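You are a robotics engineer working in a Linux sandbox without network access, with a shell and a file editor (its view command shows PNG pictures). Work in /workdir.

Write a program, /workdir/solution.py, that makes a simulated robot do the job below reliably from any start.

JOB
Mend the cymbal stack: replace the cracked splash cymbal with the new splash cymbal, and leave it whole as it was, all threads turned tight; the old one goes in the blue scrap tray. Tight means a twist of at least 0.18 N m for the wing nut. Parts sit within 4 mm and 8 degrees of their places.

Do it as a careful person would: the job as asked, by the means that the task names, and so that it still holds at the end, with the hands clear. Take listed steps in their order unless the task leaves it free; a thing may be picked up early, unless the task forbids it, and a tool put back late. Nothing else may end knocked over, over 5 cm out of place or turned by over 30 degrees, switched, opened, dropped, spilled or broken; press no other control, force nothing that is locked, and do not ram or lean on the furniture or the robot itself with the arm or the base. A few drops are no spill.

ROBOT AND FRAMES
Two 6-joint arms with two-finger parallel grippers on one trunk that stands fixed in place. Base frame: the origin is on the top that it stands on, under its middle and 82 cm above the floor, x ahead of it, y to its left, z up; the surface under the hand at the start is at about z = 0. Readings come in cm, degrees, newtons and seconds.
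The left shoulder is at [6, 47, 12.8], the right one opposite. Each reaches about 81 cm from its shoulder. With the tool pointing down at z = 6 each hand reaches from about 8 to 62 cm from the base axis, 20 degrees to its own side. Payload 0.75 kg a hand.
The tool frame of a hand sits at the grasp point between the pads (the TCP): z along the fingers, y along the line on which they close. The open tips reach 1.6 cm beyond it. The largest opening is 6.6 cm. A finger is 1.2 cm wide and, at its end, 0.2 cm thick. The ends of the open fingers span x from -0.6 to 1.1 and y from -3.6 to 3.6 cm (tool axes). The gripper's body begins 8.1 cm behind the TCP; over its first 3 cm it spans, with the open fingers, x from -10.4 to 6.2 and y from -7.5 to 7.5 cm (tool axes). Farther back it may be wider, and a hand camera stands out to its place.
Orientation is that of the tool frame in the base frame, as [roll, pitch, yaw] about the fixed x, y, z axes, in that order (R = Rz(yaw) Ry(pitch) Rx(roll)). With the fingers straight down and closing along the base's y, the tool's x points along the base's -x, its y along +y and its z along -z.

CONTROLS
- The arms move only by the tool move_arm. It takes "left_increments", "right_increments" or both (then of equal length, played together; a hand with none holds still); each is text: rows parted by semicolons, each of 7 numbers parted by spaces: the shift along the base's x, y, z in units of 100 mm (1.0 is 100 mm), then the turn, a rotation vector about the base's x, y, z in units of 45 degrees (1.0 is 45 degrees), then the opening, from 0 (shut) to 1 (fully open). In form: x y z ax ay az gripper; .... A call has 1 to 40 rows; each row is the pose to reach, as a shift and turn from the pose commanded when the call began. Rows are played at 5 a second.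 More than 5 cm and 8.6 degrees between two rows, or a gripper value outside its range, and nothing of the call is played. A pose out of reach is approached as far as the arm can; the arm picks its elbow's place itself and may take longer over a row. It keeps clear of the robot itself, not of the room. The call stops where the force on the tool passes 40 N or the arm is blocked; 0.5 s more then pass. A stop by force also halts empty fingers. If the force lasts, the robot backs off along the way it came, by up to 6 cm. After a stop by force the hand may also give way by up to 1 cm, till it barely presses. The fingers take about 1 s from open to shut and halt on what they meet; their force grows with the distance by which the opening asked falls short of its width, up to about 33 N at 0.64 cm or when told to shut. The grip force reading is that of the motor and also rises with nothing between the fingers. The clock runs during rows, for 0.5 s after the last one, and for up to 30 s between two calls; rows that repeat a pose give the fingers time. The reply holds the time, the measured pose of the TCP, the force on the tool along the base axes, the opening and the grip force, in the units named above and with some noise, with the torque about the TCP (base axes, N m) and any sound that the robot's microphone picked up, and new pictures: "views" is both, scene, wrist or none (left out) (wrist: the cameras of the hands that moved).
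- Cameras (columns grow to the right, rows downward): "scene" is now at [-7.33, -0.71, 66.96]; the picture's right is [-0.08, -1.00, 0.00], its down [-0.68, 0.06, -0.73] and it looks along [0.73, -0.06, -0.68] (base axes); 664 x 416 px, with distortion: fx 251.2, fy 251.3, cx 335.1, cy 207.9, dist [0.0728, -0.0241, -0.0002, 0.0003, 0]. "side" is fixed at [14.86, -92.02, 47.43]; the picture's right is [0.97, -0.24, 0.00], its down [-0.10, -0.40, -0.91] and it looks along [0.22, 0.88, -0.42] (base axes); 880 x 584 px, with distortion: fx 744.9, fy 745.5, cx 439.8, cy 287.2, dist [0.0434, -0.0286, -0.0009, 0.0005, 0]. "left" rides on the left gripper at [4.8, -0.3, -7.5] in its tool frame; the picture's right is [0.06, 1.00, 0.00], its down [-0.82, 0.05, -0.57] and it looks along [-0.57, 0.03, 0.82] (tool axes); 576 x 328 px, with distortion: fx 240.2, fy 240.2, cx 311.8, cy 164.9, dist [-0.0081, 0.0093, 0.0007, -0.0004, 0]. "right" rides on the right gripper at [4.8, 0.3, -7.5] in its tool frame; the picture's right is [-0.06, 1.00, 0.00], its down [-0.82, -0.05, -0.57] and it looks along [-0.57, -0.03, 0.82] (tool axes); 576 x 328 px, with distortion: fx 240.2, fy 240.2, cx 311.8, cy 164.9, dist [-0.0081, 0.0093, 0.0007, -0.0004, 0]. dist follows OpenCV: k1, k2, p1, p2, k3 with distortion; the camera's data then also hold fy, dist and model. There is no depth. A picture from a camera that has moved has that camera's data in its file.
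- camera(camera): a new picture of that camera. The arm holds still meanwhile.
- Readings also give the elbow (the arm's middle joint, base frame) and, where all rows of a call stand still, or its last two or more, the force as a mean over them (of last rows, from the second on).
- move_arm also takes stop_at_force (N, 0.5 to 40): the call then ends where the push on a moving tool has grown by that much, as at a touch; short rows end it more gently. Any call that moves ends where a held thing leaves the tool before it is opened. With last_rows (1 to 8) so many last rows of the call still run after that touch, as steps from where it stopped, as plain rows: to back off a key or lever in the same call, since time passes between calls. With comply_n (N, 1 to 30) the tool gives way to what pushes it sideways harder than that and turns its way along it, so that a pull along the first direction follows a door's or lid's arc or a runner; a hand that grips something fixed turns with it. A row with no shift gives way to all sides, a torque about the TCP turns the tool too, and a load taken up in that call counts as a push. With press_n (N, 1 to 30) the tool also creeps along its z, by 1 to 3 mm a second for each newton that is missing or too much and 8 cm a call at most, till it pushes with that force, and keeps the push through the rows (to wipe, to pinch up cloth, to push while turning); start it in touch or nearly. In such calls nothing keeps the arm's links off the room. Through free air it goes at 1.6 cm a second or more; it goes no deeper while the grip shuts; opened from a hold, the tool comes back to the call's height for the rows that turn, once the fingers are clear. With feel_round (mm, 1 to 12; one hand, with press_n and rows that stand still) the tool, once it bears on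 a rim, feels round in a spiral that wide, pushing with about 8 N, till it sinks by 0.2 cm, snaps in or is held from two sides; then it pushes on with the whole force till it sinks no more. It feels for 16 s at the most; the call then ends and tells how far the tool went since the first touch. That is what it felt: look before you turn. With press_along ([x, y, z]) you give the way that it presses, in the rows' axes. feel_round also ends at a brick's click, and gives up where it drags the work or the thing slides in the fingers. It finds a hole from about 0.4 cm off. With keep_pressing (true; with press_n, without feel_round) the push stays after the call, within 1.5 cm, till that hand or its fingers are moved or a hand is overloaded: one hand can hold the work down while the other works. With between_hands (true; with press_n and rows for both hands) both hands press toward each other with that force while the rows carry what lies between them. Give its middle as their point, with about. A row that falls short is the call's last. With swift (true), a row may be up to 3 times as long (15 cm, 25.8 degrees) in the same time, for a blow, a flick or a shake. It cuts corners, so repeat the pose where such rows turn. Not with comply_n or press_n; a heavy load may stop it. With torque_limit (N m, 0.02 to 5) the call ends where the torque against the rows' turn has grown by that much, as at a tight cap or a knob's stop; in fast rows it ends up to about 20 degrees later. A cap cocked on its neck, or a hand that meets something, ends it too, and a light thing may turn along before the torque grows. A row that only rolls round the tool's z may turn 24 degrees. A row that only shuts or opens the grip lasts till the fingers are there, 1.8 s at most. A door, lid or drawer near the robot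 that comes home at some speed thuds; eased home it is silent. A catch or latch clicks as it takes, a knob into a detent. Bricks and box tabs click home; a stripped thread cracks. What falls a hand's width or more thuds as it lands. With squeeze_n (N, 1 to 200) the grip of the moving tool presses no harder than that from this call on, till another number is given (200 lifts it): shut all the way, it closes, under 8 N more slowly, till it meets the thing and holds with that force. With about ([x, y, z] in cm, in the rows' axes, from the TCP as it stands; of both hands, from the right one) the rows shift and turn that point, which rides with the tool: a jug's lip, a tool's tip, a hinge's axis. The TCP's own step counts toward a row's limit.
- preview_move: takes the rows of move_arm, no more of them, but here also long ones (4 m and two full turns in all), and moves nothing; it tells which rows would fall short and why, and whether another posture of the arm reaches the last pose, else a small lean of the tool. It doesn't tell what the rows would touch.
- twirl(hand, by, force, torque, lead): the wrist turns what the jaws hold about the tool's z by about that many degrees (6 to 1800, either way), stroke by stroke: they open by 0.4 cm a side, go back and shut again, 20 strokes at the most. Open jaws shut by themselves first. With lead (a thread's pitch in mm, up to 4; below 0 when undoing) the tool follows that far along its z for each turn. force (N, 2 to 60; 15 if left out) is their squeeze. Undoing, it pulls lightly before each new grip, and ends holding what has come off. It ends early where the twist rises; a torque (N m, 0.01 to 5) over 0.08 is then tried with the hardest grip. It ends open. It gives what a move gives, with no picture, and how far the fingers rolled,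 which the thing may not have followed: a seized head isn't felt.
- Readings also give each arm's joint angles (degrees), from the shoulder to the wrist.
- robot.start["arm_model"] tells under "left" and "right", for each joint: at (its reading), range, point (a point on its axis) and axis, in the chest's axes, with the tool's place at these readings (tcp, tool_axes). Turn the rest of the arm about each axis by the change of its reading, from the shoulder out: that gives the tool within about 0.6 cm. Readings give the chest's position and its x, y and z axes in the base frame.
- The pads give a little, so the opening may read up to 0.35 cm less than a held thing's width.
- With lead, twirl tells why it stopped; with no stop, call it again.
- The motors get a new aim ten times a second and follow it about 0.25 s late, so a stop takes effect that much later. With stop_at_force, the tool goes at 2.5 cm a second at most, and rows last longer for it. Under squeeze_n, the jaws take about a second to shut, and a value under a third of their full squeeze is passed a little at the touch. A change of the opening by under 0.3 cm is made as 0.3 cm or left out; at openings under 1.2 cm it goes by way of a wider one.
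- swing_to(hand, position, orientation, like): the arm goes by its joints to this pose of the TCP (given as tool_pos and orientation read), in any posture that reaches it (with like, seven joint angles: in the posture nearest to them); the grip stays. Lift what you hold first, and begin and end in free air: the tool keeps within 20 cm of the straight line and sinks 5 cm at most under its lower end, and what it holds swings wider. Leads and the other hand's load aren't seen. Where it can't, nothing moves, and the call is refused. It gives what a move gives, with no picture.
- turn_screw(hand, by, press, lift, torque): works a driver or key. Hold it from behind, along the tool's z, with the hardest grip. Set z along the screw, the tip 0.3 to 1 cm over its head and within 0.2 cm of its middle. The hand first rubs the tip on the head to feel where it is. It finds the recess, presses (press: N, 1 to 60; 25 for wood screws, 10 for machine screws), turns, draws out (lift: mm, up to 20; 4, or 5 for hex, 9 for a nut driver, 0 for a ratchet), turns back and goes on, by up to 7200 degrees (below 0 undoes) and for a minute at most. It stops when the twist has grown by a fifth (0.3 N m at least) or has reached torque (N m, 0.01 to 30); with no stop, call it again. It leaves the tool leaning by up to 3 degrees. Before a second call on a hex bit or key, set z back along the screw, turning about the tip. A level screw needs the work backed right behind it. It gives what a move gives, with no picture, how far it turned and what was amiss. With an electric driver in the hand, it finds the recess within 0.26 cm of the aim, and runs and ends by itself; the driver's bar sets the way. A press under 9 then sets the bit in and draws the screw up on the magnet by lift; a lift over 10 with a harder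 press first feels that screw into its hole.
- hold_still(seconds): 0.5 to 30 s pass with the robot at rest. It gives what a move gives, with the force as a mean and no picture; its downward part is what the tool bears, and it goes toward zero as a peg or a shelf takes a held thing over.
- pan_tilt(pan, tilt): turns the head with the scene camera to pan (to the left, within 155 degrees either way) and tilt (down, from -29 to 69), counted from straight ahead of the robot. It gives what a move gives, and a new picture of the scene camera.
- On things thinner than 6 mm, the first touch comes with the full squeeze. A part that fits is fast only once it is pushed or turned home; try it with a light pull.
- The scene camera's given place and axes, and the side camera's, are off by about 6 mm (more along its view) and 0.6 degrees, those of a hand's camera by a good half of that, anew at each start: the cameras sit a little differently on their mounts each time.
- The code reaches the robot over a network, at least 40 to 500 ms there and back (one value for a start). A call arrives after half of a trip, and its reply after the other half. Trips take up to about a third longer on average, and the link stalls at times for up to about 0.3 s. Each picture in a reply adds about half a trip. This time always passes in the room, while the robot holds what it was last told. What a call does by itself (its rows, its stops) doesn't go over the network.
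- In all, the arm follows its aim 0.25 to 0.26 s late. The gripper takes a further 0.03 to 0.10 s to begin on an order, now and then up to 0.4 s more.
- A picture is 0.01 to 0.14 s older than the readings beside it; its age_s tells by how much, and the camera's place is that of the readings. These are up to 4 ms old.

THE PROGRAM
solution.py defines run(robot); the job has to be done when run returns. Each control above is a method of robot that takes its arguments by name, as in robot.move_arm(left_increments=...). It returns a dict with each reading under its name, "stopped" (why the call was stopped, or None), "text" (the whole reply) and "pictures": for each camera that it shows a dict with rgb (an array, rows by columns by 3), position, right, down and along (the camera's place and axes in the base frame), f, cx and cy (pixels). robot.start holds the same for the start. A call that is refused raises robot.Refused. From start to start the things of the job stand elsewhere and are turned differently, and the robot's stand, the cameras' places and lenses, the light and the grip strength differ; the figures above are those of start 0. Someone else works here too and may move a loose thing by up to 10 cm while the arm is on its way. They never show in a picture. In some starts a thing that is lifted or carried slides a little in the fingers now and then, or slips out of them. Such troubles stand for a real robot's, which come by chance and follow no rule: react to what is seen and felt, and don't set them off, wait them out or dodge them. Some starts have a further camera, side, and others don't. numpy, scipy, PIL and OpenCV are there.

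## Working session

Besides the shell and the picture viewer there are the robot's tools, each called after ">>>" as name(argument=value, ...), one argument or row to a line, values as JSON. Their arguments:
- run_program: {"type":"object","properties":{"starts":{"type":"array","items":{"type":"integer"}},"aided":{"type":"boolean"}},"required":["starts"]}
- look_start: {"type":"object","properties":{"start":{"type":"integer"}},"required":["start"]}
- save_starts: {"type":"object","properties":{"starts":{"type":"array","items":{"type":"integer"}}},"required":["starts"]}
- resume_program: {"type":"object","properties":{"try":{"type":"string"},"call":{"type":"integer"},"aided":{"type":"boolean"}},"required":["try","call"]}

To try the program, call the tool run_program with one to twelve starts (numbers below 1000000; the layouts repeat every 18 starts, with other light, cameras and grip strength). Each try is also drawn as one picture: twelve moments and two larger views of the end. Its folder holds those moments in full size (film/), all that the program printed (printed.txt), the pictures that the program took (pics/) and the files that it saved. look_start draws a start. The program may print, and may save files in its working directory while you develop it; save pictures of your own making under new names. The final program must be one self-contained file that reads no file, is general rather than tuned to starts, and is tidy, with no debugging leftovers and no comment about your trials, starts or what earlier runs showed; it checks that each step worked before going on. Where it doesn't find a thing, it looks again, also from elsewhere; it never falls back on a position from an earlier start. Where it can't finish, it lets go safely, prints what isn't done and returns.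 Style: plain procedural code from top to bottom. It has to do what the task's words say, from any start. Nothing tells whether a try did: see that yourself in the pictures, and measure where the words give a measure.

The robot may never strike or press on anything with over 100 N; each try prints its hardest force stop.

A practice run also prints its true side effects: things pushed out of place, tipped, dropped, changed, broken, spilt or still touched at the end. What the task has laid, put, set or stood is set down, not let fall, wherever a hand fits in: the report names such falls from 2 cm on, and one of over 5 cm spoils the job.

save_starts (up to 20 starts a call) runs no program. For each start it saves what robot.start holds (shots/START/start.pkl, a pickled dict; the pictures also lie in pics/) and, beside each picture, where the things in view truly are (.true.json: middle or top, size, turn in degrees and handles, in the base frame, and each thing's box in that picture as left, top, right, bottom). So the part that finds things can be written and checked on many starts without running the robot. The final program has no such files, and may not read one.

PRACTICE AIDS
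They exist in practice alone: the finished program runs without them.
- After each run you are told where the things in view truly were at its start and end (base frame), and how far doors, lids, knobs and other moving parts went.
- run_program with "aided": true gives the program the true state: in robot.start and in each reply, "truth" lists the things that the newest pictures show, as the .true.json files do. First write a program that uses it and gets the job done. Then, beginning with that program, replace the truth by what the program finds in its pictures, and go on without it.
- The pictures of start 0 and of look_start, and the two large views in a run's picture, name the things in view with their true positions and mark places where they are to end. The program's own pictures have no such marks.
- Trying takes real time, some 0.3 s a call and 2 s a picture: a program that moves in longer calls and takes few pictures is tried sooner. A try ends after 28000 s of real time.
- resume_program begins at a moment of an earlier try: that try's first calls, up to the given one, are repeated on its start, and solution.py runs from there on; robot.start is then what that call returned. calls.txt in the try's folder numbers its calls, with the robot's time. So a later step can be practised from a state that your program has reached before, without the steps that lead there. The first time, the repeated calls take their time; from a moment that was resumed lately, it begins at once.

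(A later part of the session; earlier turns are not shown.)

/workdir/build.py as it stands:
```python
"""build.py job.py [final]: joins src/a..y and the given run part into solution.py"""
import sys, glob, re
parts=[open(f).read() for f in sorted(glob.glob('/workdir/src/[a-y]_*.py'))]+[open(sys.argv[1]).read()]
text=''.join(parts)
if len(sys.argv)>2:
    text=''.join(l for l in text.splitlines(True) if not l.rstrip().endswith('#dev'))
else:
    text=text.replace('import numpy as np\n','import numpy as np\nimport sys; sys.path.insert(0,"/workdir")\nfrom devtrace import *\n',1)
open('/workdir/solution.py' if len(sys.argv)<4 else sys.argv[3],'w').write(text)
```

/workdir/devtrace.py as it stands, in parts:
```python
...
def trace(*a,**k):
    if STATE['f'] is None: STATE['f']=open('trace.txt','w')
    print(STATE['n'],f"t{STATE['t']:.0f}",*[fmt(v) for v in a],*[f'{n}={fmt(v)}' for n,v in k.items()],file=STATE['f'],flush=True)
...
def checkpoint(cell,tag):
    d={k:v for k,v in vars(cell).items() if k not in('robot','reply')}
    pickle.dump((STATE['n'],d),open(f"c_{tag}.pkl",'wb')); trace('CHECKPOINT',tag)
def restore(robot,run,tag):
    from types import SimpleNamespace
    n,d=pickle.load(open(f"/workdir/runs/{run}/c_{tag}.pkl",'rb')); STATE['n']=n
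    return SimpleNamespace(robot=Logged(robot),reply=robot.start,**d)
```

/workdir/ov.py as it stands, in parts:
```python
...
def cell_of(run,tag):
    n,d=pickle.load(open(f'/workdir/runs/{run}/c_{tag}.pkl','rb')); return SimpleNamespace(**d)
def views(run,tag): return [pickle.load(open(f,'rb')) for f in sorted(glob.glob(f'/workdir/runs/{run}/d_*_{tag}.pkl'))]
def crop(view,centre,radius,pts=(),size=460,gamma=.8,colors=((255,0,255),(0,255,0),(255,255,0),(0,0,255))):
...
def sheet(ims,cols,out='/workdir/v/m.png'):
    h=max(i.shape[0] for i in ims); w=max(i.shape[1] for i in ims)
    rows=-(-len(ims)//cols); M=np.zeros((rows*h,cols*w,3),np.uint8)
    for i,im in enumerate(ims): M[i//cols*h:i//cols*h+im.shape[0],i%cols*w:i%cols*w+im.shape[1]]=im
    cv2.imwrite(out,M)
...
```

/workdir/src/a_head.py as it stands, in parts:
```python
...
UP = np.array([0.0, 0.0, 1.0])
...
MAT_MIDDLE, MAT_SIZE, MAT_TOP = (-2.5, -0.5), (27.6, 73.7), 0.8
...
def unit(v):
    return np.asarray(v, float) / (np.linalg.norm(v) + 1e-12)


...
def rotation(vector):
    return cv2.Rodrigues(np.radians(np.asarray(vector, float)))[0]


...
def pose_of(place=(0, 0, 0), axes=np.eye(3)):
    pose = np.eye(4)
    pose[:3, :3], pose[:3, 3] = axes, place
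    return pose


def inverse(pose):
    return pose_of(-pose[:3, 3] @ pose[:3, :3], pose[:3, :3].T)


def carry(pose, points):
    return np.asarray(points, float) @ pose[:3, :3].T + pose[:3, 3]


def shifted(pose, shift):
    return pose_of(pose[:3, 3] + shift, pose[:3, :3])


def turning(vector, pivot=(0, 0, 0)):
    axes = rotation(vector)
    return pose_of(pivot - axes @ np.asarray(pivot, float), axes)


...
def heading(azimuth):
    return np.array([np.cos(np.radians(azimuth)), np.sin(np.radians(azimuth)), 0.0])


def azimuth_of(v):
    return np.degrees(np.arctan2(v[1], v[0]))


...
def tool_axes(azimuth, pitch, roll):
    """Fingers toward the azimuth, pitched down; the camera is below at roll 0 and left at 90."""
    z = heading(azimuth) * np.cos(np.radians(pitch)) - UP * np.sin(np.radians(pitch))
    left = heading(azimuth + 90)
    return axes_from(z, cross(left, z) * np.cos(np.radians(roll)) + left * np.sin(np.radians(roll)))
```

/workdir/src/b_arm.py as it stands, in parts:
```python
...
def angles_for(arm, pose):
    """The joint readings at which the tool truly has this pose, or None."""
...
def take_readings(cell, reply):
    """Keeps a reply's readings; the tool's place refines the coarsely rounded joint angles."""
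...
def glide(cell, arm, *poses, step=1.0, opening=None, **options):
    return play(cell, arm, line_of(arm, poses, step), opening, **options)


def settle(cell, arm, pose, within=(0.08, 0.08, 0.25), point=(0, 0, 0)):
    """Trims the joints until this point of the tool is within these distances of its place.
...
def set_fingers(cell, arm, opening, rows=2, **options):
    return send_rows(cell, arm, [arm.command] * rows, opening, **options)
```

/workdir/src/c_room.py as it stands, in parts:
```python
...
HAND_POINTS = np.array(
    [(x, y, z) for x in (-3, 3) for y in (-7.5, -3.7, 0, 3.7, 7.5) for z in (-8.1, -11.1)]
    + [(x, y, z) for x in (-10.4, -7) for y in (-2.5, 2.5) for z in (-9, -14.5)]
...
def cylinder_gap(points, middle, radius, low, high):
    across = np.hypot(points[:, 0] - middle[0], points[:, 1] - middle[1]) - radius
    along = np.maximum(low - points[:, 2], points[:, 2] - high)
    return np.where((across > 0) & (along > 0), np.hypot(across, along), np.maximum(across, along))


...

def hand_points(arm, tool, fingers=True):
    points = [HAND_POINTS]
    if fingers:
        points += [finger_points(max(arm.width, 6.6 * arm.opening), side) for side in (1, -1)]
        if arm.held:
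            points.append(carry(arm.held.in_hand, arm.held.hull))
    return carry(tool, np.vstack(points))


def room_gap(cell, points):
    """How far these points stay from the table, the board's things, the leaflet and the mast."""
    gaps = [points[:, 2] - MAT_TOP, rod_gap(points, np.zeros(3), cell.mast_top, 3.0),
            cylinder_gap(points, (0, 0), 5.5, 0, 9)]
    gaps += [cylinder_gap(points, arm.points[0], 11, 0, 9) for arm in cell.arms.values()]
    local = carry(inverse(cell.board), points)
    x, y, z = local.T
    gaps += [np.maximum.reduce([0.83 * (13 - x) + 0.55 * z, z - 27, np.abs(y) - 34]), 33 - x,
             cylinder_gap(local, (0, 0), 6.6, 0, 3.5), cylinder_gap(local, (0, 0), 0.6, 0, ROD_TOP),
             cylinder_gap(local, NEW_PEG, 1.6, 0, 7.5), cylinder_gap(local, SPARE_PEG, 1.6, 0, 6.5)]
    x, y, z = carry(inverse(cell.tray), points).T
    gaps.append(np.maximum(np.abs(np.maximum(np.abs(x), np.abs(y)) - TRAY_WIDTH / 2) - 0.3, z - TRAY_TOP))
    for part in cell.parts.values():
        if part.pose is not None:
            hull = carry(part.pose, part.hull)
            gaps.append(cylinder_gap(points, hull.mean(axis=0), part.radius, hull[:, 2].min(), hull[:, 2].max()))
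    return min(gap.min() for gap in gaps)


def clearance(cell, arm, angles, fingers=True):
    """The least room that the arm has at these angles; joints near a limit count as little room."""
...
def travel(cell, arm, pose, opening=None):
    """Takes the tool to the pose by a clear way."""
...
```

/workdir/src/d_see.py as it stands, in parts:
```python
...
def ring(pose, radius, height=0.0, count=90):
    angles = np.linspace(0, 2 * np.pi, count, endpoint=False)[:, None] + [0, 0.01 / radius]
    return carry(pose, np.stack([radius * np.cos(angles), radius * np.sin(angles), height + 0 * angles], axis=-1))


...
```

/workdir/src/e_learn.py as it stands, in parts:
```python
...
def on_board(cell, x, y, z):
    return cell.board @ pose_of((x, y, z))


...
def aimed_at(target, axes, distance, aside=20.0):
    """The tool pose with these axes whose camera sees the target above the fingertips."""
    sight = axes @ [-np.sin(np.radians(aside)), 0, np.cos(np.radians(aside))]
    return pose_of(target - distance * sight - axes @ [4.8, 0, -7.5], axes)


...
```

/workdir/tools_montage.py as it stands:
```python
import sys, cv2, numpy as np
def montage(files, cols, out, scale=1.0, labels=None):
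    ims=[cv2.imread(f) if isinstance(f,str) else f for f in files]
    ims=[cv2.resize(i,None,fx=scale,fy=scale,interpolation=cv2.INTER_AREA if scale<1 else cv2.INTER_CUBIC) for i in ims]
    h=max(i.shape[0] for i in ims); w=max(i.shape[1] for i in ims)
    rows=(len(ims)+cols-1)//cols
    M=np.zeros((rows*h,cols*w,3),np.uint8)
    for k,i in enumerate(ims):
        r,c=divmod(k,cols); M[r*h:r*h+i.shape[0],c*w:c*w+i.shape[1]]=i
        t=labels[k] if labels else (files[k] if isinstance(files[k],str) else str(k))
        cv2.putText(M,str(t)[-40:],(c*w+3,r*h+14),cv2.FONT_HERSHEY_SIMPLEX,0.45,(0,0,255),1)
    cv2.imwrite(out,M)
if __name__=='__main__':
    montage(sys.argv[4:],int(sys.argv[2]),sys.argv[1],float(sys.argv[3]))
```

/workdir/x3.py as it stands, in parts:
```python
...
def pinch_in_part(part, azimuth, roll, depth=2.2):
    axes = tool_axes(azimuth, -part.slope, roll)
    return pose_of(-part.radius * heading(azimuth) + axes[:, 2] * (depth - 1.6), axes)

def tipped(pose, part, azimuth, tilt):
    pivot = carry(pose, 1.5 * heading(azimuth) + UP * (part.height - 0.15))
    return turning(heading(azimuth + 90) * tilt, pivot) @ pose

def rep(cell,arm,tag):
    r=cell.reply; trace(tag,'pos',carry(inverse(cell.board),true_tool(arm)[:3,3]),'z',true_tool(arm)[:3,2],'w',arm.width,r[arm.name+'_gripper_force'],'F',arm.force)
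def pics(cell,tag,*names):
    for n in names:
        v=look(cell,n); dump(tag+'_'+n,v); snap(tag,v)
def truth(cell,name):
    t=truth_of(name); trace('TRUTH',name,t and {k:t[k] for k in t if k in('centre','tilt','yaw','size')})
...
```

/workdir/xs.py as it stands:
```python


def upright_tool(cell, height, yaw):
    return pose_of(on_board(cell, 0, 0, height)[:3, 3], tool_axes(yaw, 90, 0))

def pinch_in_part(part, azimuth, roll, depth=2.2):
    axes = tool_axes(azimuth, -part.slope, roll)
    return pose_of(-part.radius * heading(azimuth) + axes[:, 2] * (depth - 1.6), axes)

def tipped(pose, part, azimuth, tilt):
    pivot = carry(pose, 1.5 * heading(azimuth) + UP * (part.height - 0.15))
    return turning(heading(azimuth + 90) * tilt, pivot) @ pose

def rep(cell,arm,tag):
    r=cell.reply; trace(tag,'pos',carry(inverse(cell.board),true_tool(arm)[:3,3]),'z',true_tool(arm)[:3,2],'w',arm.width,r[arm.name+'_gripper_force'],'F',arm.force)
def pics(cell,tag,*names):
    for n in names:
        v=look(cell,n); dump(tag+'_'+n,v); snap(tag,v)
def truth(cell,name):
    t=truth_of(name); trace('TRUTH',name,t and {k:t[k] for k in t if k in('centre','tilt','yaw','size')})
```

View /workdir/v/m.png

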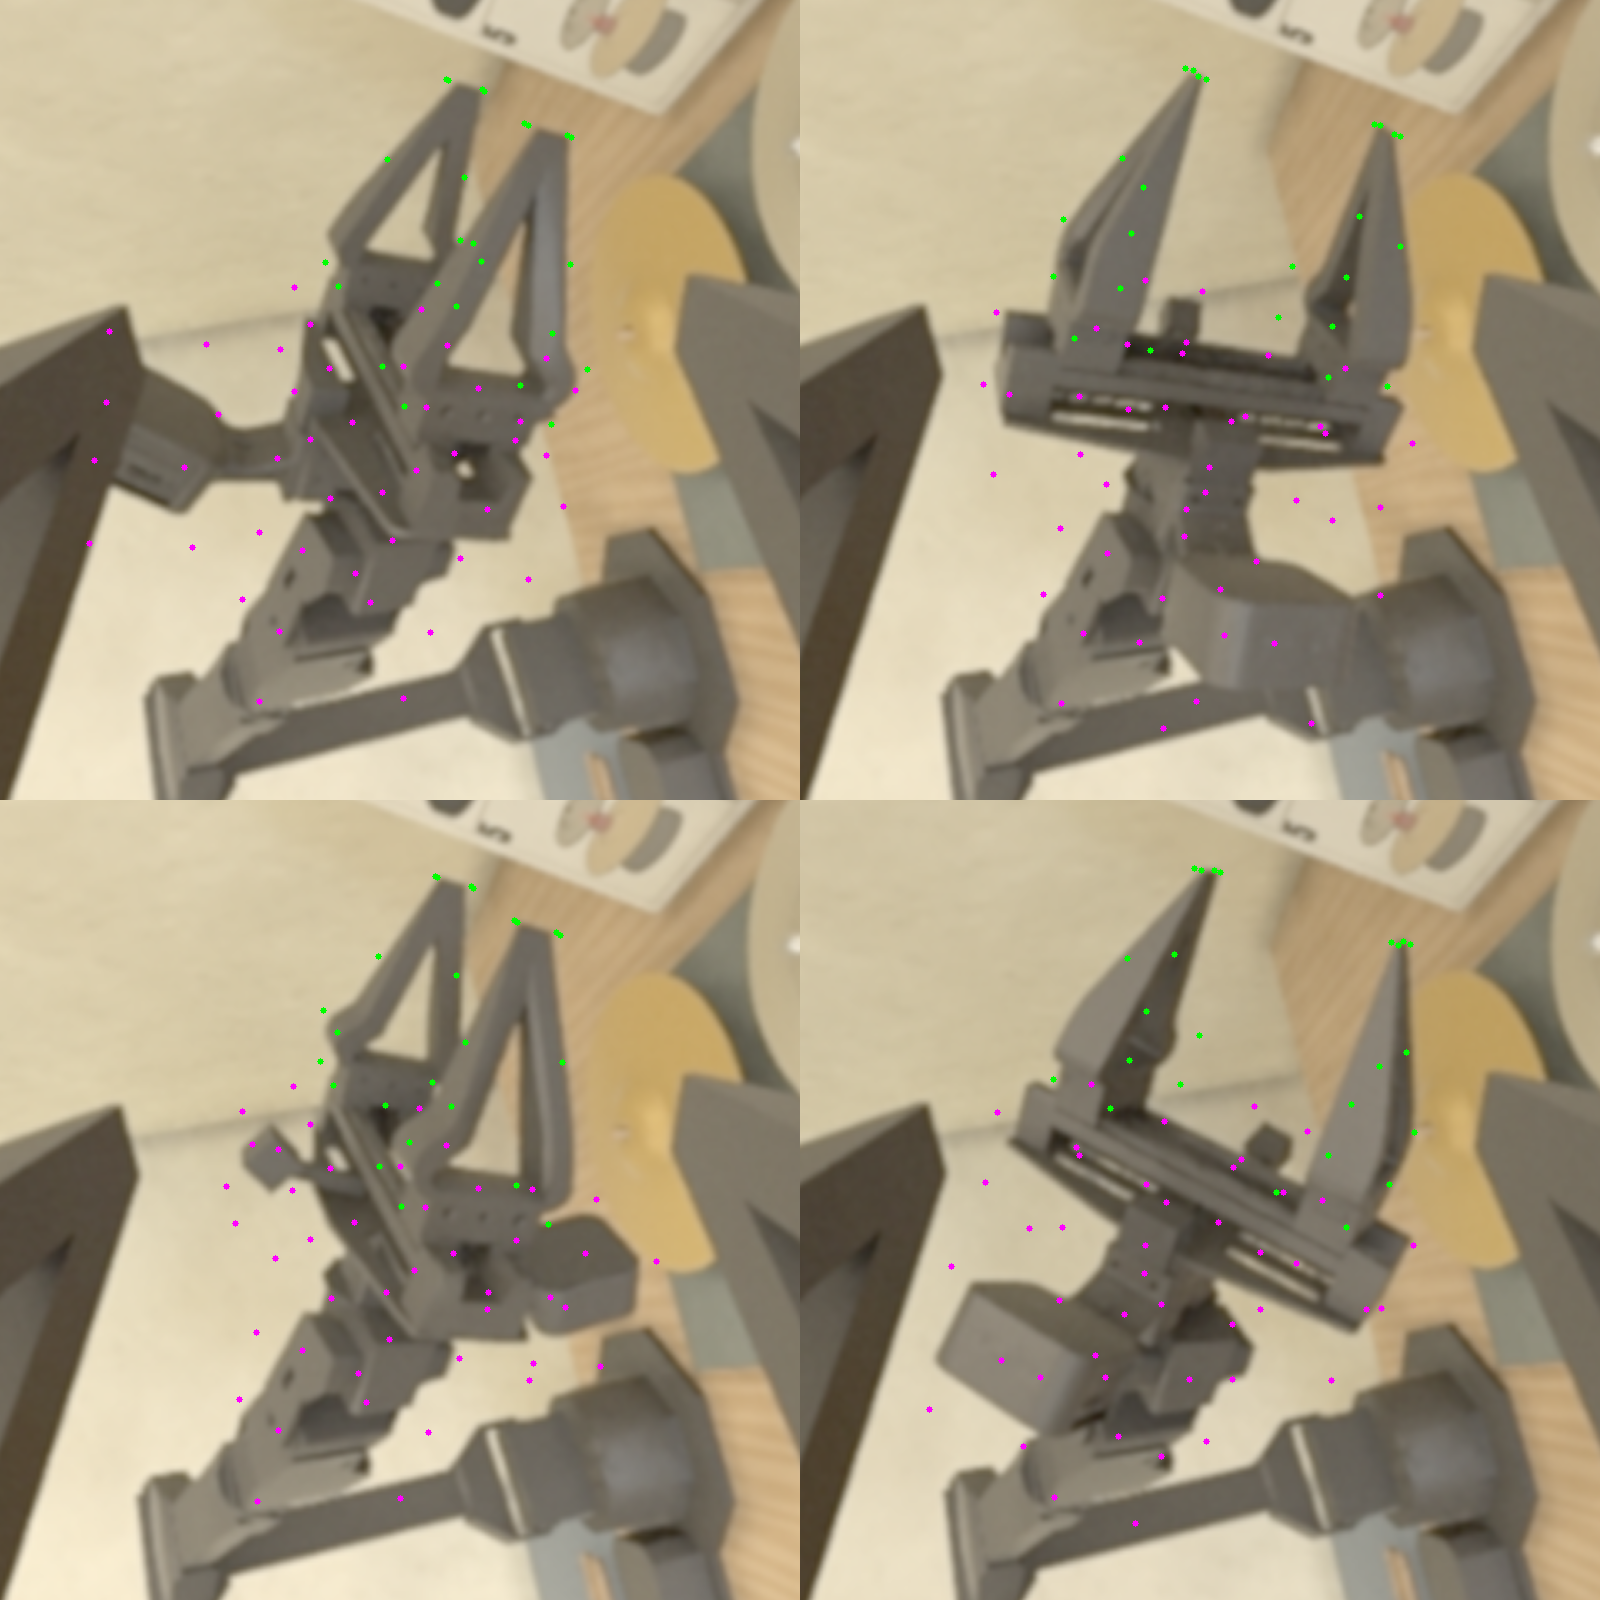

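```bash
cd /workdir && python3 - <<'EOF'
p='/workdir/src/c_room.py'; s=open(p).read()
s=s.replace("for x in (-3, 3) for y in (-7.5, -3.7, 0, 3.7, 7.5) for z in (-8.1, -11.1)","for x in (-2.4, 2.4) for y in (-7.5, -3.7, 0, 3.7, 7.5) for z in (-7.9, -10.9)")
s=s.replace("""            gaps.append(cylinder_gap(points, hull.mean(axis=0), part.radius, hull[:, 2].min(), hull[:, 2].max()))
""","""            gaps.append(part_gap(part, points))
""").replace("            hull = carry(part.pose, part.hull)\n","")
s=s.replace("def hand_points(",'''def part_gap(part, points):
    local = carry(inverse(part.pose), points)
    out = np.hypot(local[:, 0], local[:, 1])
    top = np.interp(out, [3.0, 4.5, part.radius], [part.height, 0.6 * part.height, 0.2]) if part.is_cymbal else part.height
    return cylinder_gap(local, (0, 0), part.radius, 0, top)


def hand_points(''')
open(p,'w').write(s)
EOF
cat >> xs.py <<'EOF'
def scoop_pose(part, azimuth, pitch, roll, depth):
    axes = tool_axes(azimuth, pitch, roll)
    tip = carry(part.pose, (depth - part.radius) * heading(azimuth) - UP * (0.45 + depth * np.tan(np.radians(pitch))))
    return pose_of(tip - axes @ [0, -3.3 * np.sign(axes[2, 1]), 1.6], axes)
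EOF
cat xs.py > x3.py; cat >> x3.py <<'EOF'
def run(robot):
    cell=restore(robot,'016_start4','nutoff'); take_readings(cell,robot.start)
    right=cell.arms['right']; arm=cell.arms['left']
    bell=cell.parts['bell cymbal']; az=-75; roll=90
    travel(cell,right,aimed_at(on_board(cell,0,4,10)[:3,3],tool_axes(30,20,-90),26,20))
    g=tipped(bell.pose,bell,az,20)@pinch_in_part(bell,az,roll)
    s=scoop_pose(bell,az,10,roll,2.0); pre=scoop_pose(bell,az,10,roll,2.0); pre=shifted(pre,-3*heading(az))
    for p in(g,s,pre): trace(p[:3,3],clearance(cell,arm,angles_for(arm,p),False))
    travel(cell,arm,shifted(pre,UP*4-heading(az)*1)); glide(cell,arm,pre); settle(cell,arm,pre,(.2,.2,.15)); pics(cell,'pre','left','right')
    glide(cell,arm,s,step=.5); settle(cell,arm,s,(.2,.2,.15)); pics(cell,'in','left','right')
    checkpoint(cell,'scooped')
    glide(cell,arm,g,opening=.5); rep(cell,arm,'half'); pics(cell,'half','left','right'); truth(cell,'bell cymbal')
    set_fingers(cell,arm,0,squeeze_n=200); rep(cell,arm,'shut'); pics(cell,'shut','left','right','scene'); truth(cell,'bell cymbal')
    glide(cell,arm,shifted(g,UP*3),step=.3); rep(cell,arm,'up'); pics(cell,'up','left','right'); truth(cell,'bell cymbal')
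    glide(cell,arm,shifted(g,UP*8),step=.5); rep(cell,arm,'up'); pics(cell,'up','left','right','scene'); truth(cell,'bell cymbal')
    bell.in_hand=inverse(pinch_in_part(bell,az,roll)); bell.pose=None; arm.held=bell
    checkpoint(cell,'bellup')
EOF
python3 build.py x3.py
```

```text
(no output)
```

>>> resume_program(
  try="runs/016_start4",
  call=238,
  aided=true,
)

```text
start 4: the program ran to its end; ended at 587 s after 24 calls; force stops 0; side effects: cy bell is still touched; picture: runs/018_start4/film.png
truly, at the start (base frame, cm): new splash cymbal middle [29.3, 26.0, 5.4], turned -90.0 degrees; bell cymbal middle [28.3, 0.0, 10.0], turned -90.0 degrees; wing nut middle [28.3, 0.0, 12.4], turned -90.0 degrees; cracked splash cymbal middle [28.3, 0.0, 7.2], turned -90.0 degrees; scrap top [25.8, -25.0, 1.2], turned -90.0 degrees; cymbal stand middle [28.3, 0.0, 6.9], turned -90.0 degrees; cymbal leaflet middle [52.8, 3.2, 13.3], turned -92.0 degrees; cymbal board middle [25.8, -0.5, 3.8], turned -90.0 degrees; blue scrap tray middle [25.8, -25.0, 2.2], turned -90.0 degrees
truly, at the end (base frame, cm): new splash cymbal middle [29.3, 26.0, 5.4], turned -90.0 degrees; thick felt middle [28.3, 0.1, 9.6], turned -90.0 degrees; bell cymbal middle [28.3, 0.1, 18.3], turned -90.0 degrees; wing nut middle [14.9, -7.1, 2.2], turned 1.0 degrees; cracked splash cymbal middle [28.4, 0.1, 7.3], turned -89.0 degrees; scrap top [25.8, -25.0, 1.2], turned -90.0 degrees; cymbal stand middle [28.3, 0.0, 6.9], turned -90.0 degrees; cymbal board middle [25.8, -0.5, 3.8], turned -90.0 degrees; blue scrap tray middle [25.8, -25.0, 2.2], turned -90.0 degrees; cymbal leaflet middle [52.8, 3.2, 13.3], turned -92.0 degrees
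```

```bash
cd /workdir && cut -c1-200 runs/018_start4/trace.txt; python3 tools_montage.py v/m.png 4 0.42 $(ls runs/018_start4/s_*.jpg | grep -v "_9_\|_14_")
```

```text
240 t563 [27.26  6.47 12.06] 1.38
240 t563 [27.38  6.02 11.86] 1.64
240 t563 [26.61  8.92 11.86] 1.11
248 t576 CHECKPOINT scooped
249 t578 half pos [-1.74  6.26 12.  ] z [ 0.26 -0.96 -0.15] w 3.31 0.30 F [ 1.4 -1.9  2.4]
251 t578 TRUTH bell cymbal {'centre': [28.4, 0.1, 10.3], 'size': [14.0, 14.0, 1.9], 'yaw': -89.0, 'tilt': 8}
252 t580 shut pos [-1.69  6.4  11.88] z [ 0.26 -0.96 -0.14] w 0.14 30.10 F [ 0.2 -0.5  0.8]
255 t580 TRUTH bell cymbal {'centre': [28.3, 0.1, 10.6], 'size': [14.0, 14.0, 1.9], 'yaw': -90.0, 'tilt': 19}
256 t583 up pos [-1.78  6.31 14.63] z [ 0.26 -0.95 -0.15] w 0.14 30.20 F [ 0.   0.  -9.3]
258 t583 TRUTH bell cymbal {'centre': [28.2, 0.1, 13.2], 'size': [14.0, 14.0, 1.9], 'yaw': -90.0, 'tilt': 20}
259 t586 up pos [-1.72  6.36 19.72] z [ 0.26 -0.95 -0.15] w 0.14 30.50 F [ 0.5 -1.  -7.3]
262 t586 TRUTH bell cymbal {'centre': [28.3, 0.1, 18.3], 'size': [14.0, 14.0, 1.9], 'yaw': -90.0, 'tilt': 20}
262 t586 CHECKPOINT bellup
```

View /workdir/v/m.png

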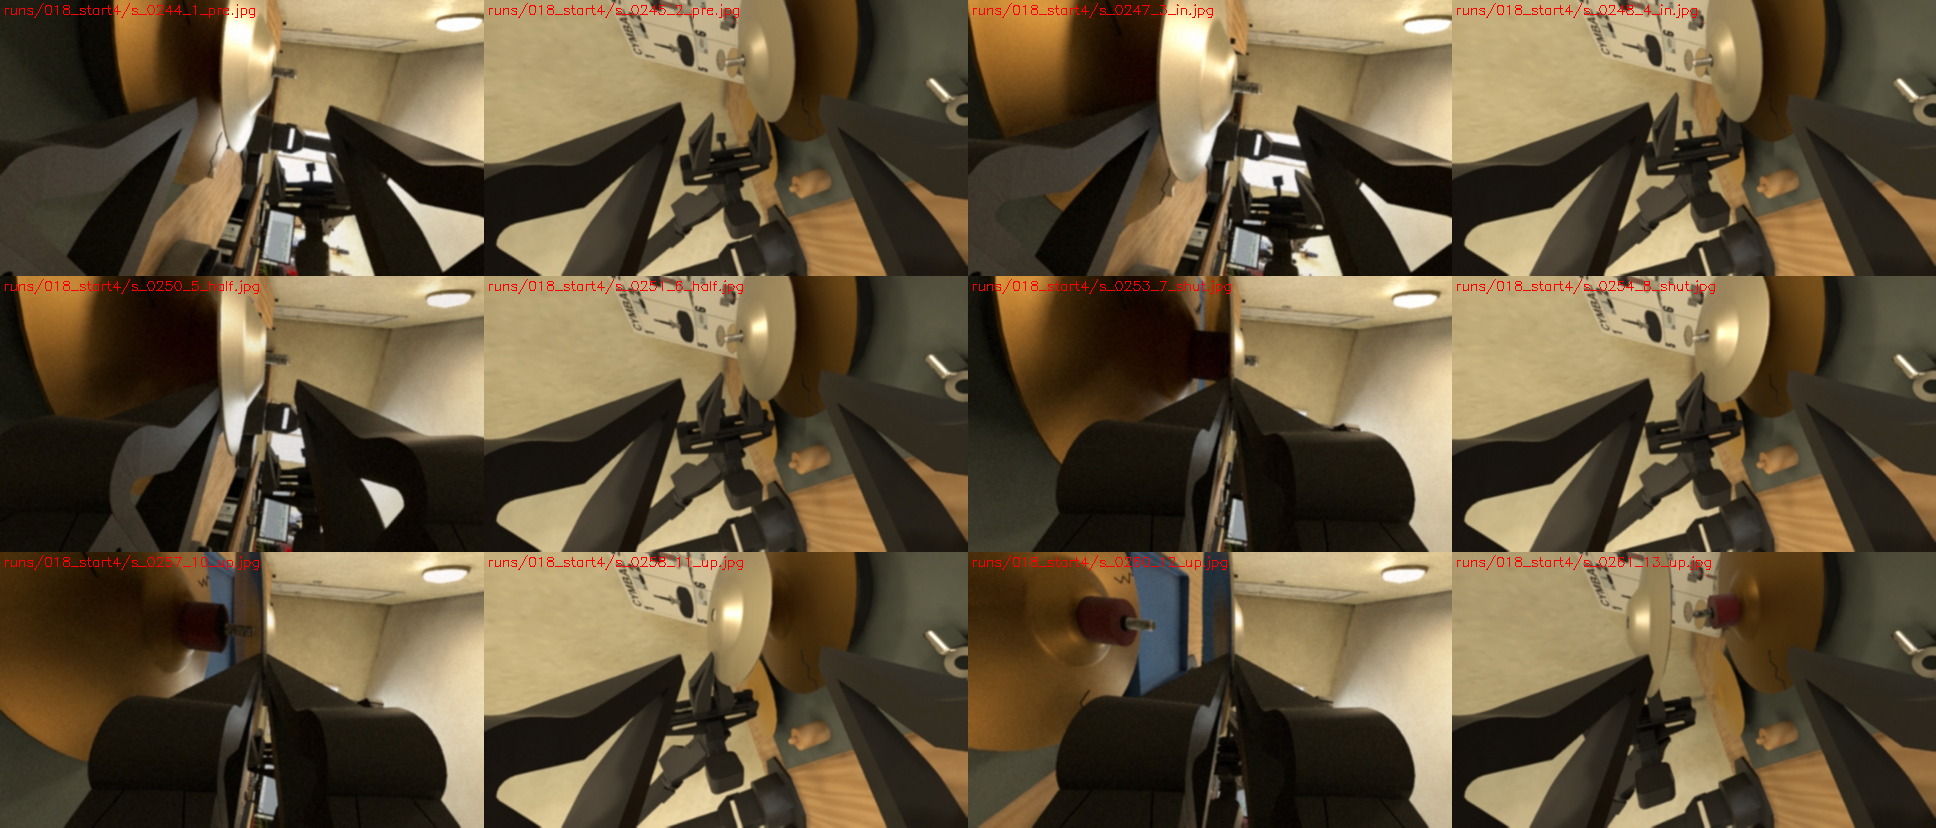

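```bash
cd /workdir
cat >> xs.py <<'EOF'
def best_plan(cell, arm, plans):
    best=(-9,None,None)
    for key,poses in plans:
        qs=[angles_for(arm,p) for p in poses]
        if any(q is None for q in qs) or np.abs(np.diff(qs,axis=0)).max()>60: continue
        room=min(3,min(clearance(cell,arm,q,False) for q in qs))
        if room>best[0]: best=(room,key,poses)
        if room>=3: break
    trace('plan',best[0],best[1])
    return best[1],best[2]
def felt_grip(place,az,pitch,roll):
    axes=tool_axes(az,pitch,roll); return pose_of(place+UP*1.5-axes[:,2]*.9,axes)
EOF
cat xs.py > x3.py; cat >> x3.py <<'EOF'
def run(robot):
    cell=restore(robot,'018_start4','bellup'); take_readings(cell,robot.start)
    right=cell.arms['right']; left=cell.arms['left']
    bell=cell.parts['bell cymbal']; cracked=cell.parts['cracked splash']
    hold=tipped(on_board(cell,0,30,24),bell,-45,20)@inverse(bell.in_hand)
    def held_at(part,place,az,tilt):
        h=unit(part.in_hand[:3,:3].T@[0,0,1]*[1,1,0])
        return turning(heading(az+90)*tilt,place)@pose_of(place,rotation(UP*(az-azimuth_of(h))))@inverse(part.in_hand)
    travel(cell,left,held_at(bell,on_board(cell,4,22,24)[:3,3],-50,35)); pics(cell,'hold','scene'); truth(cell,'thick felt')
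    arm=right
    travel(cell,arm,aimed_at(on_board(cell,0,0,10)[:3,3],tool_axes(60,60,0),16,25)); pics(cell,'felt','right')
    a=on_board(cell,0,0,8.4)[:3,3]; b=on_board(cell,-13.5,1,MAT_TOP)[:3,3]
    key,P=best_plan(cell,arm,[((az,p,r),[felt_grip(a+UP*5.5,az,p,r),felt_grip(a,az,p,r)]) for p in(60,45) for az in(65,45,85) for r in(0,180)])
    travel(cell,arm,P[0]); glide(cell,arm,P[1]); settle(cell,arm,P[1]); pics(cell,'feltgrip','right')
    set_fingers(cell,arm,0,squeeze_n=10); rep(cell,arm,'shut'); glide(cell,arm,P[0],step=.5); rep(cell,arm,'up'); pics(cell,'feltup','right'); truth(cell,'thick felt')
    key,P=best_plan(cell,arm,[((az,),[felt_grip(b+UP*5,az,*key[1:]),felt_grip(b,az,*key[1:])]) for az in(80,90,70,100,60)])
    travel(cell,arm,P[0]); glide(cell,arm,shifted(P[1],UP*.5)); settle(cell,arm,shifted(P[1],UP*.5),(.2,.2,.2)); glide(cell,arm,shifted(P[1],-UP*.1),step=.2); rep(cell,arm,'down')
    set_fingers(cell,arm,1); glide(cell,arm,P[0]); pics(cell,'feltparked','right'); truth(cell,'thick felt')
    travel(cell,arm,aimed_at(on_board(cell,0,0,10)[:3,3],tool_axes(60,60,0),16,25)); pics(cell,'norod','right')
    checkpoint(cell,'feltoff')
    def plan(az,roll,tilt):
        g=tipped(cracked.pose,cracked,az,tilt)@pinch_in_part(cracked,az,roll); s=scoop_pose(cracked,az,18,roll,2.0); pre=shifted(s,-3*heading(az))
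        return (az,roll,tilt),[shifted(pre,UP*4),pre,s,g,shifted(g,UP*7)]
    key,P=best_plan(cell,arm,[plan(az,r,t) for t in(20,24) for az in (90,80,100,70,110) for r in(90,-90)])
    for p in P: trace(p[:3,3],angles_for(arm,p),clearance(cell,arm,angles_for(arm,p),False))
    travel(cell,arm,P[0]); glide(cell,arm,P[1]); settle(cell,arm,P[1],(.2,.2,.15)); glide(cell,arm,P[2],step=.5); pics(cell,'scoop','right')
    glide(cell,arm,P[3],opening=.4); set_fingers(cell,arm,0,squeeze_n=200); rep(cell,arm,'shut'); pics(cell,'shut','right'); truth(cell,'cracked splash cymbal')
    glide(cell,arm,P[4],step=.3); rep(cell,arm,'up'); pics(cell,'up','right','scene'); truth(cell,'cracked splash cymbal')
    cracked.in_hand=inverse(pinch_in_part(cracked,*key[:2])); cracked.pose=None; arm.held=cracked
    checkpoint(cell,'crackedup')
EOF
python3 build.py x3.py
```

```text
(no output)
```

>>> resume_program(
  try="runs/018_start4",
  call=262,
  aided=true,
)

```text
start 4: the program ran to its end; ended at 657 s after 36 calls; force stops 0; side effects: cy bell is still touched; cy cracked is still touched; picture: runs/019_start4/film.png
truly, at the start (base frame, cm): new splash cymbal middle [29.3, 26.0, 5.4], turned -90.0 degrees; bell cymbal middle [28.3, 0.0, 10.0], turned -90.0 degrees; wing nut middle [28.3, 0.0, 12.4], turned -90.0 degrees; cracked splash cymbal middle [28.3, 0.0, 7.2], turned -90.0 degrees; scrap top [25.8, -25.0, 1.2], turned -90.0 degrees; cymbal stand middle [28.3, 0.0, 6.9], turned -90.0 degrees; cymbal leaflet middle [52.8, 3.2, 13.3], turned -92.0 degrees; cymbal board middle [25.8, -0.5, 3.8], turned -90.0 degrees; blue scrap tray middle [25.8, -25.0, 2.2], turned -90.0 degrees
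truly, at the end (base frame, cm): thin felt middle [28.4, -0.1, 7.6], turned -90.0 degrees; new splash cymbal middle [29.3, 26.0, 5.4], turned -90.0 degrees; thick felt middle [28.3, 0.3, 16.6], turned -82.0 degrees; bell cymbal middle [32.6, 21.7, 24.2], turned -68.0 degrees; wing nut middle [14.9, -7.1, 2.2], turned 1.0 degrees; cracked splash cymbal middle [28.3, -0.3, 14.3], turned -89.0 degrees; scrap top [25.8, -25.0, 1.2], turned -90.0 degrees; cymbal stand middle [28.4, 0.0, 6.9], turned -90.0 degrees; cymbal board middle [25.8, -0.5, 3.8], turned -90.0 degrees; blue scrap tray middle [25.8, -25.0, 2.2], turned -90.0 degrees; cymbal leaflet middle [52.8, 3.2, 13.3], turned -92.0 degrees
```

```bash
cd /workdir && cut -c1-200 runs/019_start4/trace.txt; python3 tools_montage.py v/m.png 4 0.42 $(ls runs/019_start4/s_*.jpg | sed '1d;$d')
```

```text
267 t602 TRUTH thick felt {'centre': [28.3, 0.1, 9.6], 'size': [3.4, 3.4, 2.4], 'yaw': -90.0, 'tilt': 0}
269 t607 plan 3 (65, 60, 0)
276 t619 shut pos [-0.28 -0.55 10.35] z [ 0.21  0.45 -0.87] w 2.67 7.40 F [0.3 0.1 3. ]
277 t622 up pos [-0.39 -0.85 12.42] z [ 0.18  0.39 -0.9 ] w 2.63 7.90 F [  5.8   9.1 -22.2]
278 t622 TRUTH thick felt {'centre': [28.3, 0.0, 10.8], 'size': [3.4, 3.4, 2.4], 'yaw': -92.0, 'tilt': 3}
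278 t622 plan 2.35 (80,)
279 t625 STOPPED move_arm stopped in row 5 (right hand): the held thing left the tool; the commanded pose is now the measured one
283 t632 down pos [-13.64   0.51   3.06] z [ 0.09  0.49 -0.87] w 0.00 23.70 F [ 0.  -0.3  3.3]
286 t635 TRUTH thick felt {'centre': [28.4, -0.1, 9.6], 'size': [3.4, 3.4, 2.4], 'yaw': -82.0, 'tilt': 0}
288 t638 CHECKPOINT feltoff
288 t638 plan 3 (90, 90, 20)
288 t638 [ 28.97 -11.28  12.68] [ 33.95   4.95 135.6  110.95  54.63 -52.01] 6.53
288 t638 [ 28.97 -11.28   8.68] [ 34.03  12.37 136.85 116.6   57.48 -61.93] 3.19
288 t638 [28.97 -8.28  8.68] [ 38.74  14.49 132.9  120.16  54.47 -61.13] 3.19
288 t638 [28.97 -9.19 10.1 ] [ 36.28  15.86 135.11 123.89  64.37 -66.35] 3.29
288 t638 [28.97 -9.19 17.1 ] [ 36.15   3.38 132.86 116.34  58.   -51.13] 7.59
294 t651 shut pos [ 0.   -9.61  9.89] z [ 0.    0.98 -0.17] w 0.18 30.00 F [0.6 0.9 0.2]
295 t651 TRUTH cracked splash cymbal {'centre': [28.4, -0.3, 7.8], 'size': [20.0, 20.0, 2.3], 'yaw': -90.0, 'tilt': 19}
296 t656 up pos [-0.05 -9.54 16.56] z [-0.    0.98 -0.18] w 0.18 29.90 F [ 1.1  0.4 -9.5]
298 t656 TRUTH cracked splash cymbal {'centre': [28.3, -0.3, 14.3], 'size': [20.0, 20.0, 2.3], 'yaw': -89.0, 'tilt': 20}
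298 t656 CHECKPOINT crackedup
```

View /workdir/v/m.png

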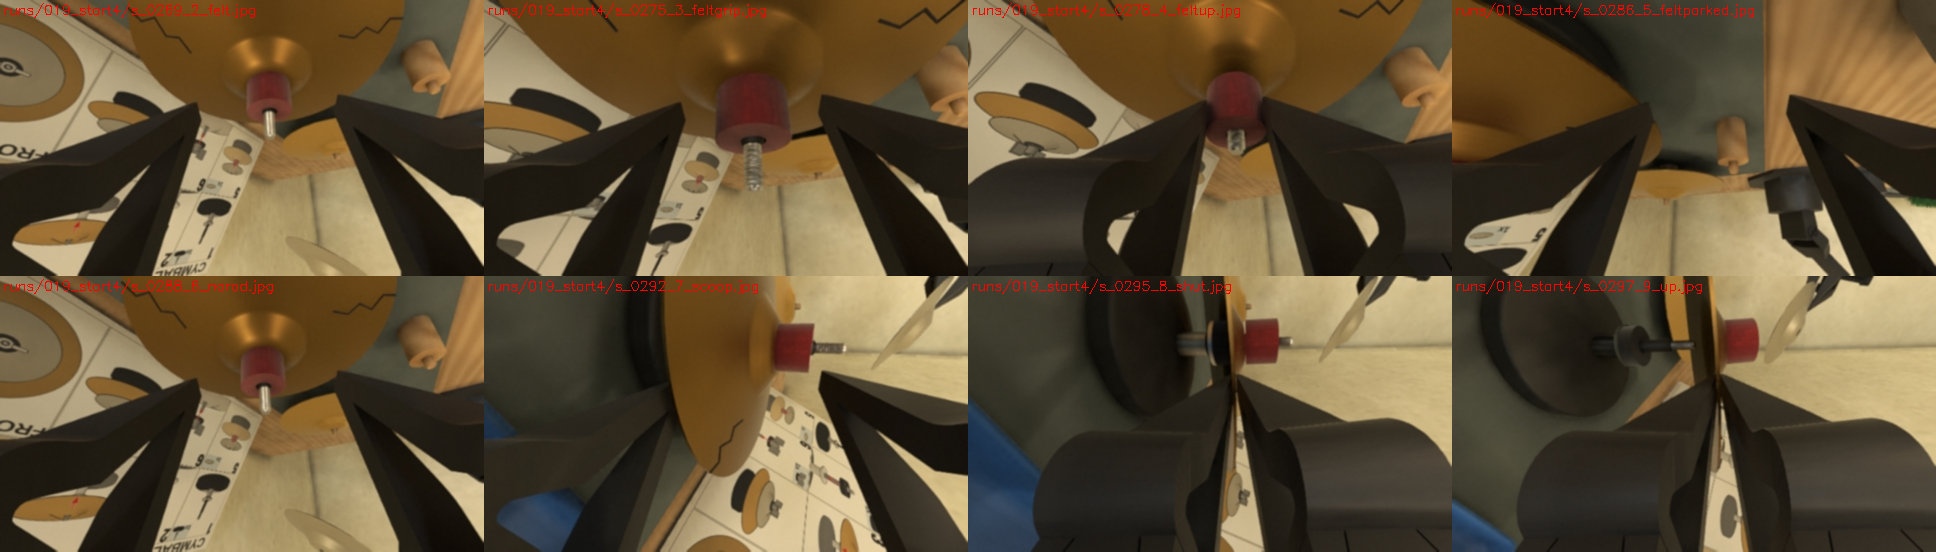

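```bash
cd /workdir
cat > /tmp/t.py <<'EOF'
import sys; sys.path.insert(0,'/workdir')
from ov import *
c=cell_of('011_start4','learnt'); B=c.board
R='019_start4'
felt=np.vstack([ring(B,1.7,8.4,40),ring(B,1.7,10.8,40),ring(B,.55,10.8,20),ring(B,.4,12.9,20),ring(B,3.3,7.3,40)])
ims=[crop(v,carry(B,(0,0,10.5)),4,[felt],gamma=.6) for t in('felt_right','feltgrip_right','feltup_right','scoop_right') for v in views(R,t)]
st=np.vstack([ring(B,1.7,7.2,40),ring(B,1.7,8.1,40),ring(B,.5,10,20),ring(B,.4,12.9,20),ring(B,6.6,.8,60)])
ims+=[crop(v,carry(B,(0,0,9)),6,[st],gamma=.45) for t in('shut_right','up_right') for v in views(R,t)]
sheet(ims,3)
EOF
python3 /tmp/t.py
```

```text
(no output)
```

View /workdir/v/m.png

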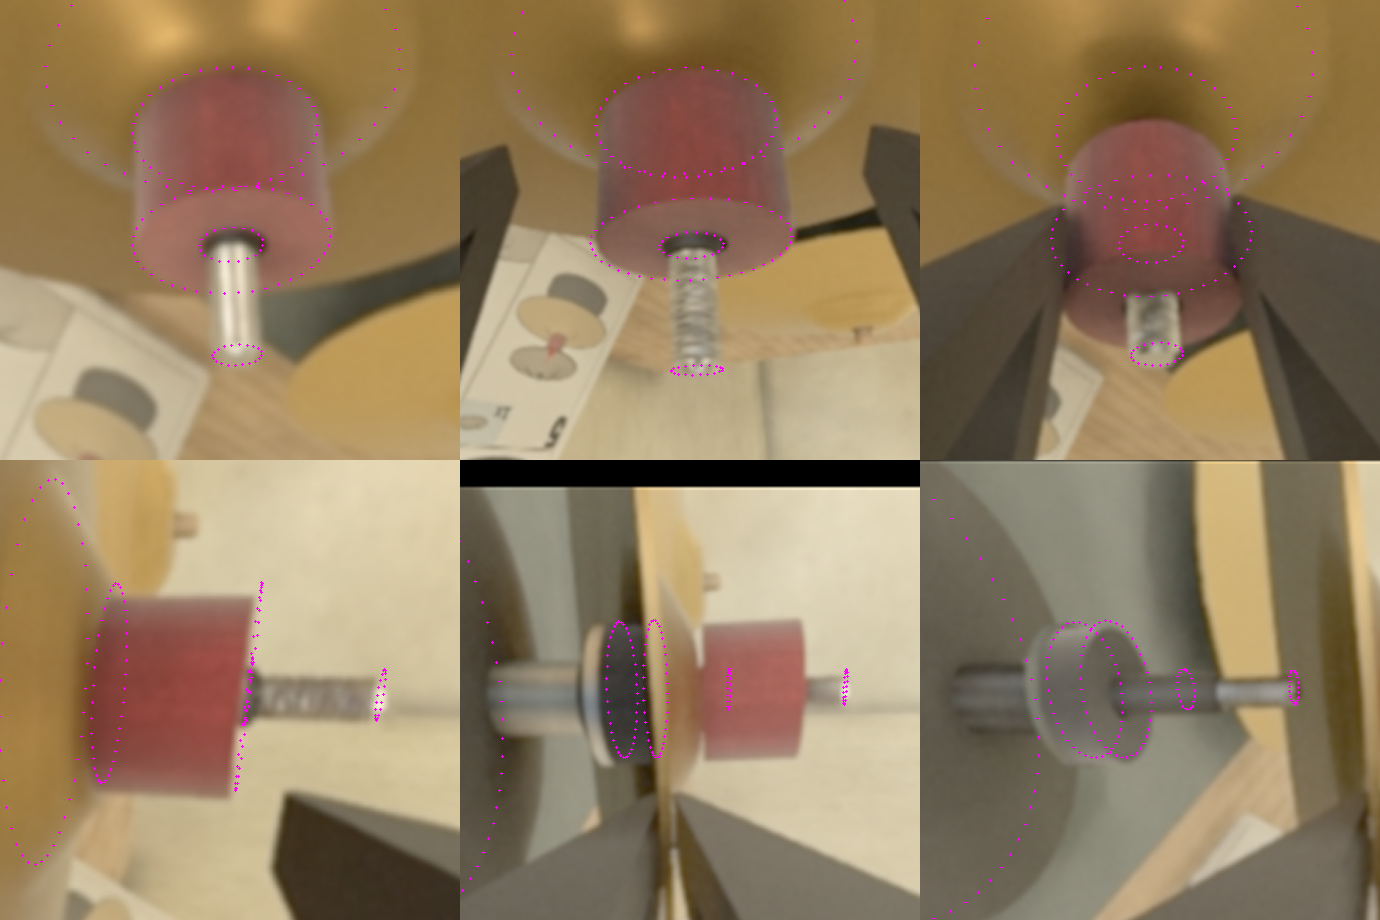

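```bash
cd /workdir && cat >> xs.py <<'EOF'
def held_at(part,place,az,tilt):
    h=unit(part.in_hand[:3,:3].T@[0,0,1]*[1,1,0])
    return turning(heading(az+90)*tilt,place)@pose_of(place,rotation(UP*(az-azimuth_of(h))))@inverse(part.in_hand)
EOF
cat xs.py > x3.py; cat >> x3.py <<'EOF'
def run(robot):
    cell=restore(robot,'018_start4','bellup'); take_readings(cell,robot.start)
    right=cell.arms['right']; left=cell.arms['left']
    bell=cell.parts['bell cymbal']; cracked=cell.parts['cracked splash']
    travel(cell,left,held_at(bell,on_board(cell,4,22,24)[:3,3],-50,35))
    arm=right
    a=on_board(cell,0,0,8.4)[:3,3]; b=on_board(cell,-13.5,1,MAT_TOP)[:3,3]
    key,P=best_plan(cell,arm,[((az,p,r),[felt_grip(a+UP*5.5,az,p,r),felt_grip(a,az,p,r)]) for p in(60,45) for az in(65,45,85) for r in(0,180)])
    travel(cell,arm,P[0]); glide(cell,arm,P[1]); settle(cell,arm,P[1]); 
    checkpoint(cell,'atfelt')
    set_fingers(cell,arm,.6); rep(cell,arm,'near')
    set_fingers(cell,arm,0,squeeze_n=2.5); rep(cell,arm,'shut'); set_fingers(cell,arm,0,rows=4); rep(cell,arm,'shut'); pics(cell,'feltgrip','right')
    for h in (1,2,3,4,5.5):
        glide(cell,arm,shifted(P[1],UP*h),step=.3); rep(cell,arm,'up'); pics(cell,'feltup','right'); truth(cell,'thick felt')
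    key,P=best_plan(cell,arm,[((az,),[felt_grip(b+UP*5,az,*key[1:]),felt_grip(b,az,*key[1:])]) for az in(80,90,70,100,60)])
    travel(cell,arm,P[0]); glide(cell,arm,shifted(P[1],UP*.5)); settle(cell,arm,shifted(P[1],UP*.5),(.2,.2,.2)); glide(cell,arm,shifted(P[1],-UP*.1),step=.2); rep(cell,arm,'down')
    set_fingers(cell,arm,1); glide(cell,arm,P[0]); pics(cell,'feltparked','right'); truth(cell,'thick felt')
    checkpoint(cell,'feltoff')
EOF
python3 build.py x3.py
```

```text
(no output)
```

>>> resume_program(
  try="runs/018_start4",
  call=262,
  aided=true,
)

```text
start 4: the program ran to its end; ended at 637 s after 27 calls; force stops 0; side effects: cy bell is still touched; picture: runs/020_start4/film.png
truly, at the start (base frame, cm): new splash cymbal middle [29.3, 26.0, 5.4], turned -90.0 degrees; bell cymbal middle [28.3, 0.0, 10.0], turned -90.0 degrees; wing nut middle [28.3, 0.0, 12.4], turned -90.0 degrees; cracked splash cymbal middle [28.3, 0.0, 7.2], turned -90.0 degrees; scrap top [25.8, -25.0, 1.2], turned -90.0 degrees; cymbal stand middle [28.3, 0.0, 6.9], turned -90.0 degrees; cymbal leaflet middle [52.8, 3.2, 13.3], turned -92.0 degrees; cymbal board middle [25.8, -0.5, 3.8], turned -90.0 degrees; blue scrap tray middle [25.8, -25.0, 2.2], turned -90.0 degrees
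truly, at the end (base frame, cm): new splash cymbal middle [29.3, 26.0, 5.4], turned -90.0 degrees; thick felt middle [14.9, 1.0, 2.0], turned -74.0 degrees; bell cymbal middle [32.6, 21.7, 24.5], turned -68.0 degrees; wing nut middle [14.9, -7.1, 2.2], turned 1.0 degrees; cracked splash cymbal middle [28.5, 0.0, 7.3], turned -90.0 degrees; scrap top [25.8, -25.0, 1.2], turned -90.0 degrees; cymbal board middle [25.8, -0.5, 3.8], turned -90.0 degrees; cymbal stand middle [28.3, 0.0, 6.9], turned -90.0 degrees; blue scrap tray middle [25.8, -25.0, 2.2], turned -90.0 degrees; cymbal leaflet middle [52.8, 3.2, 13.3], turned -92.0 degrees
```

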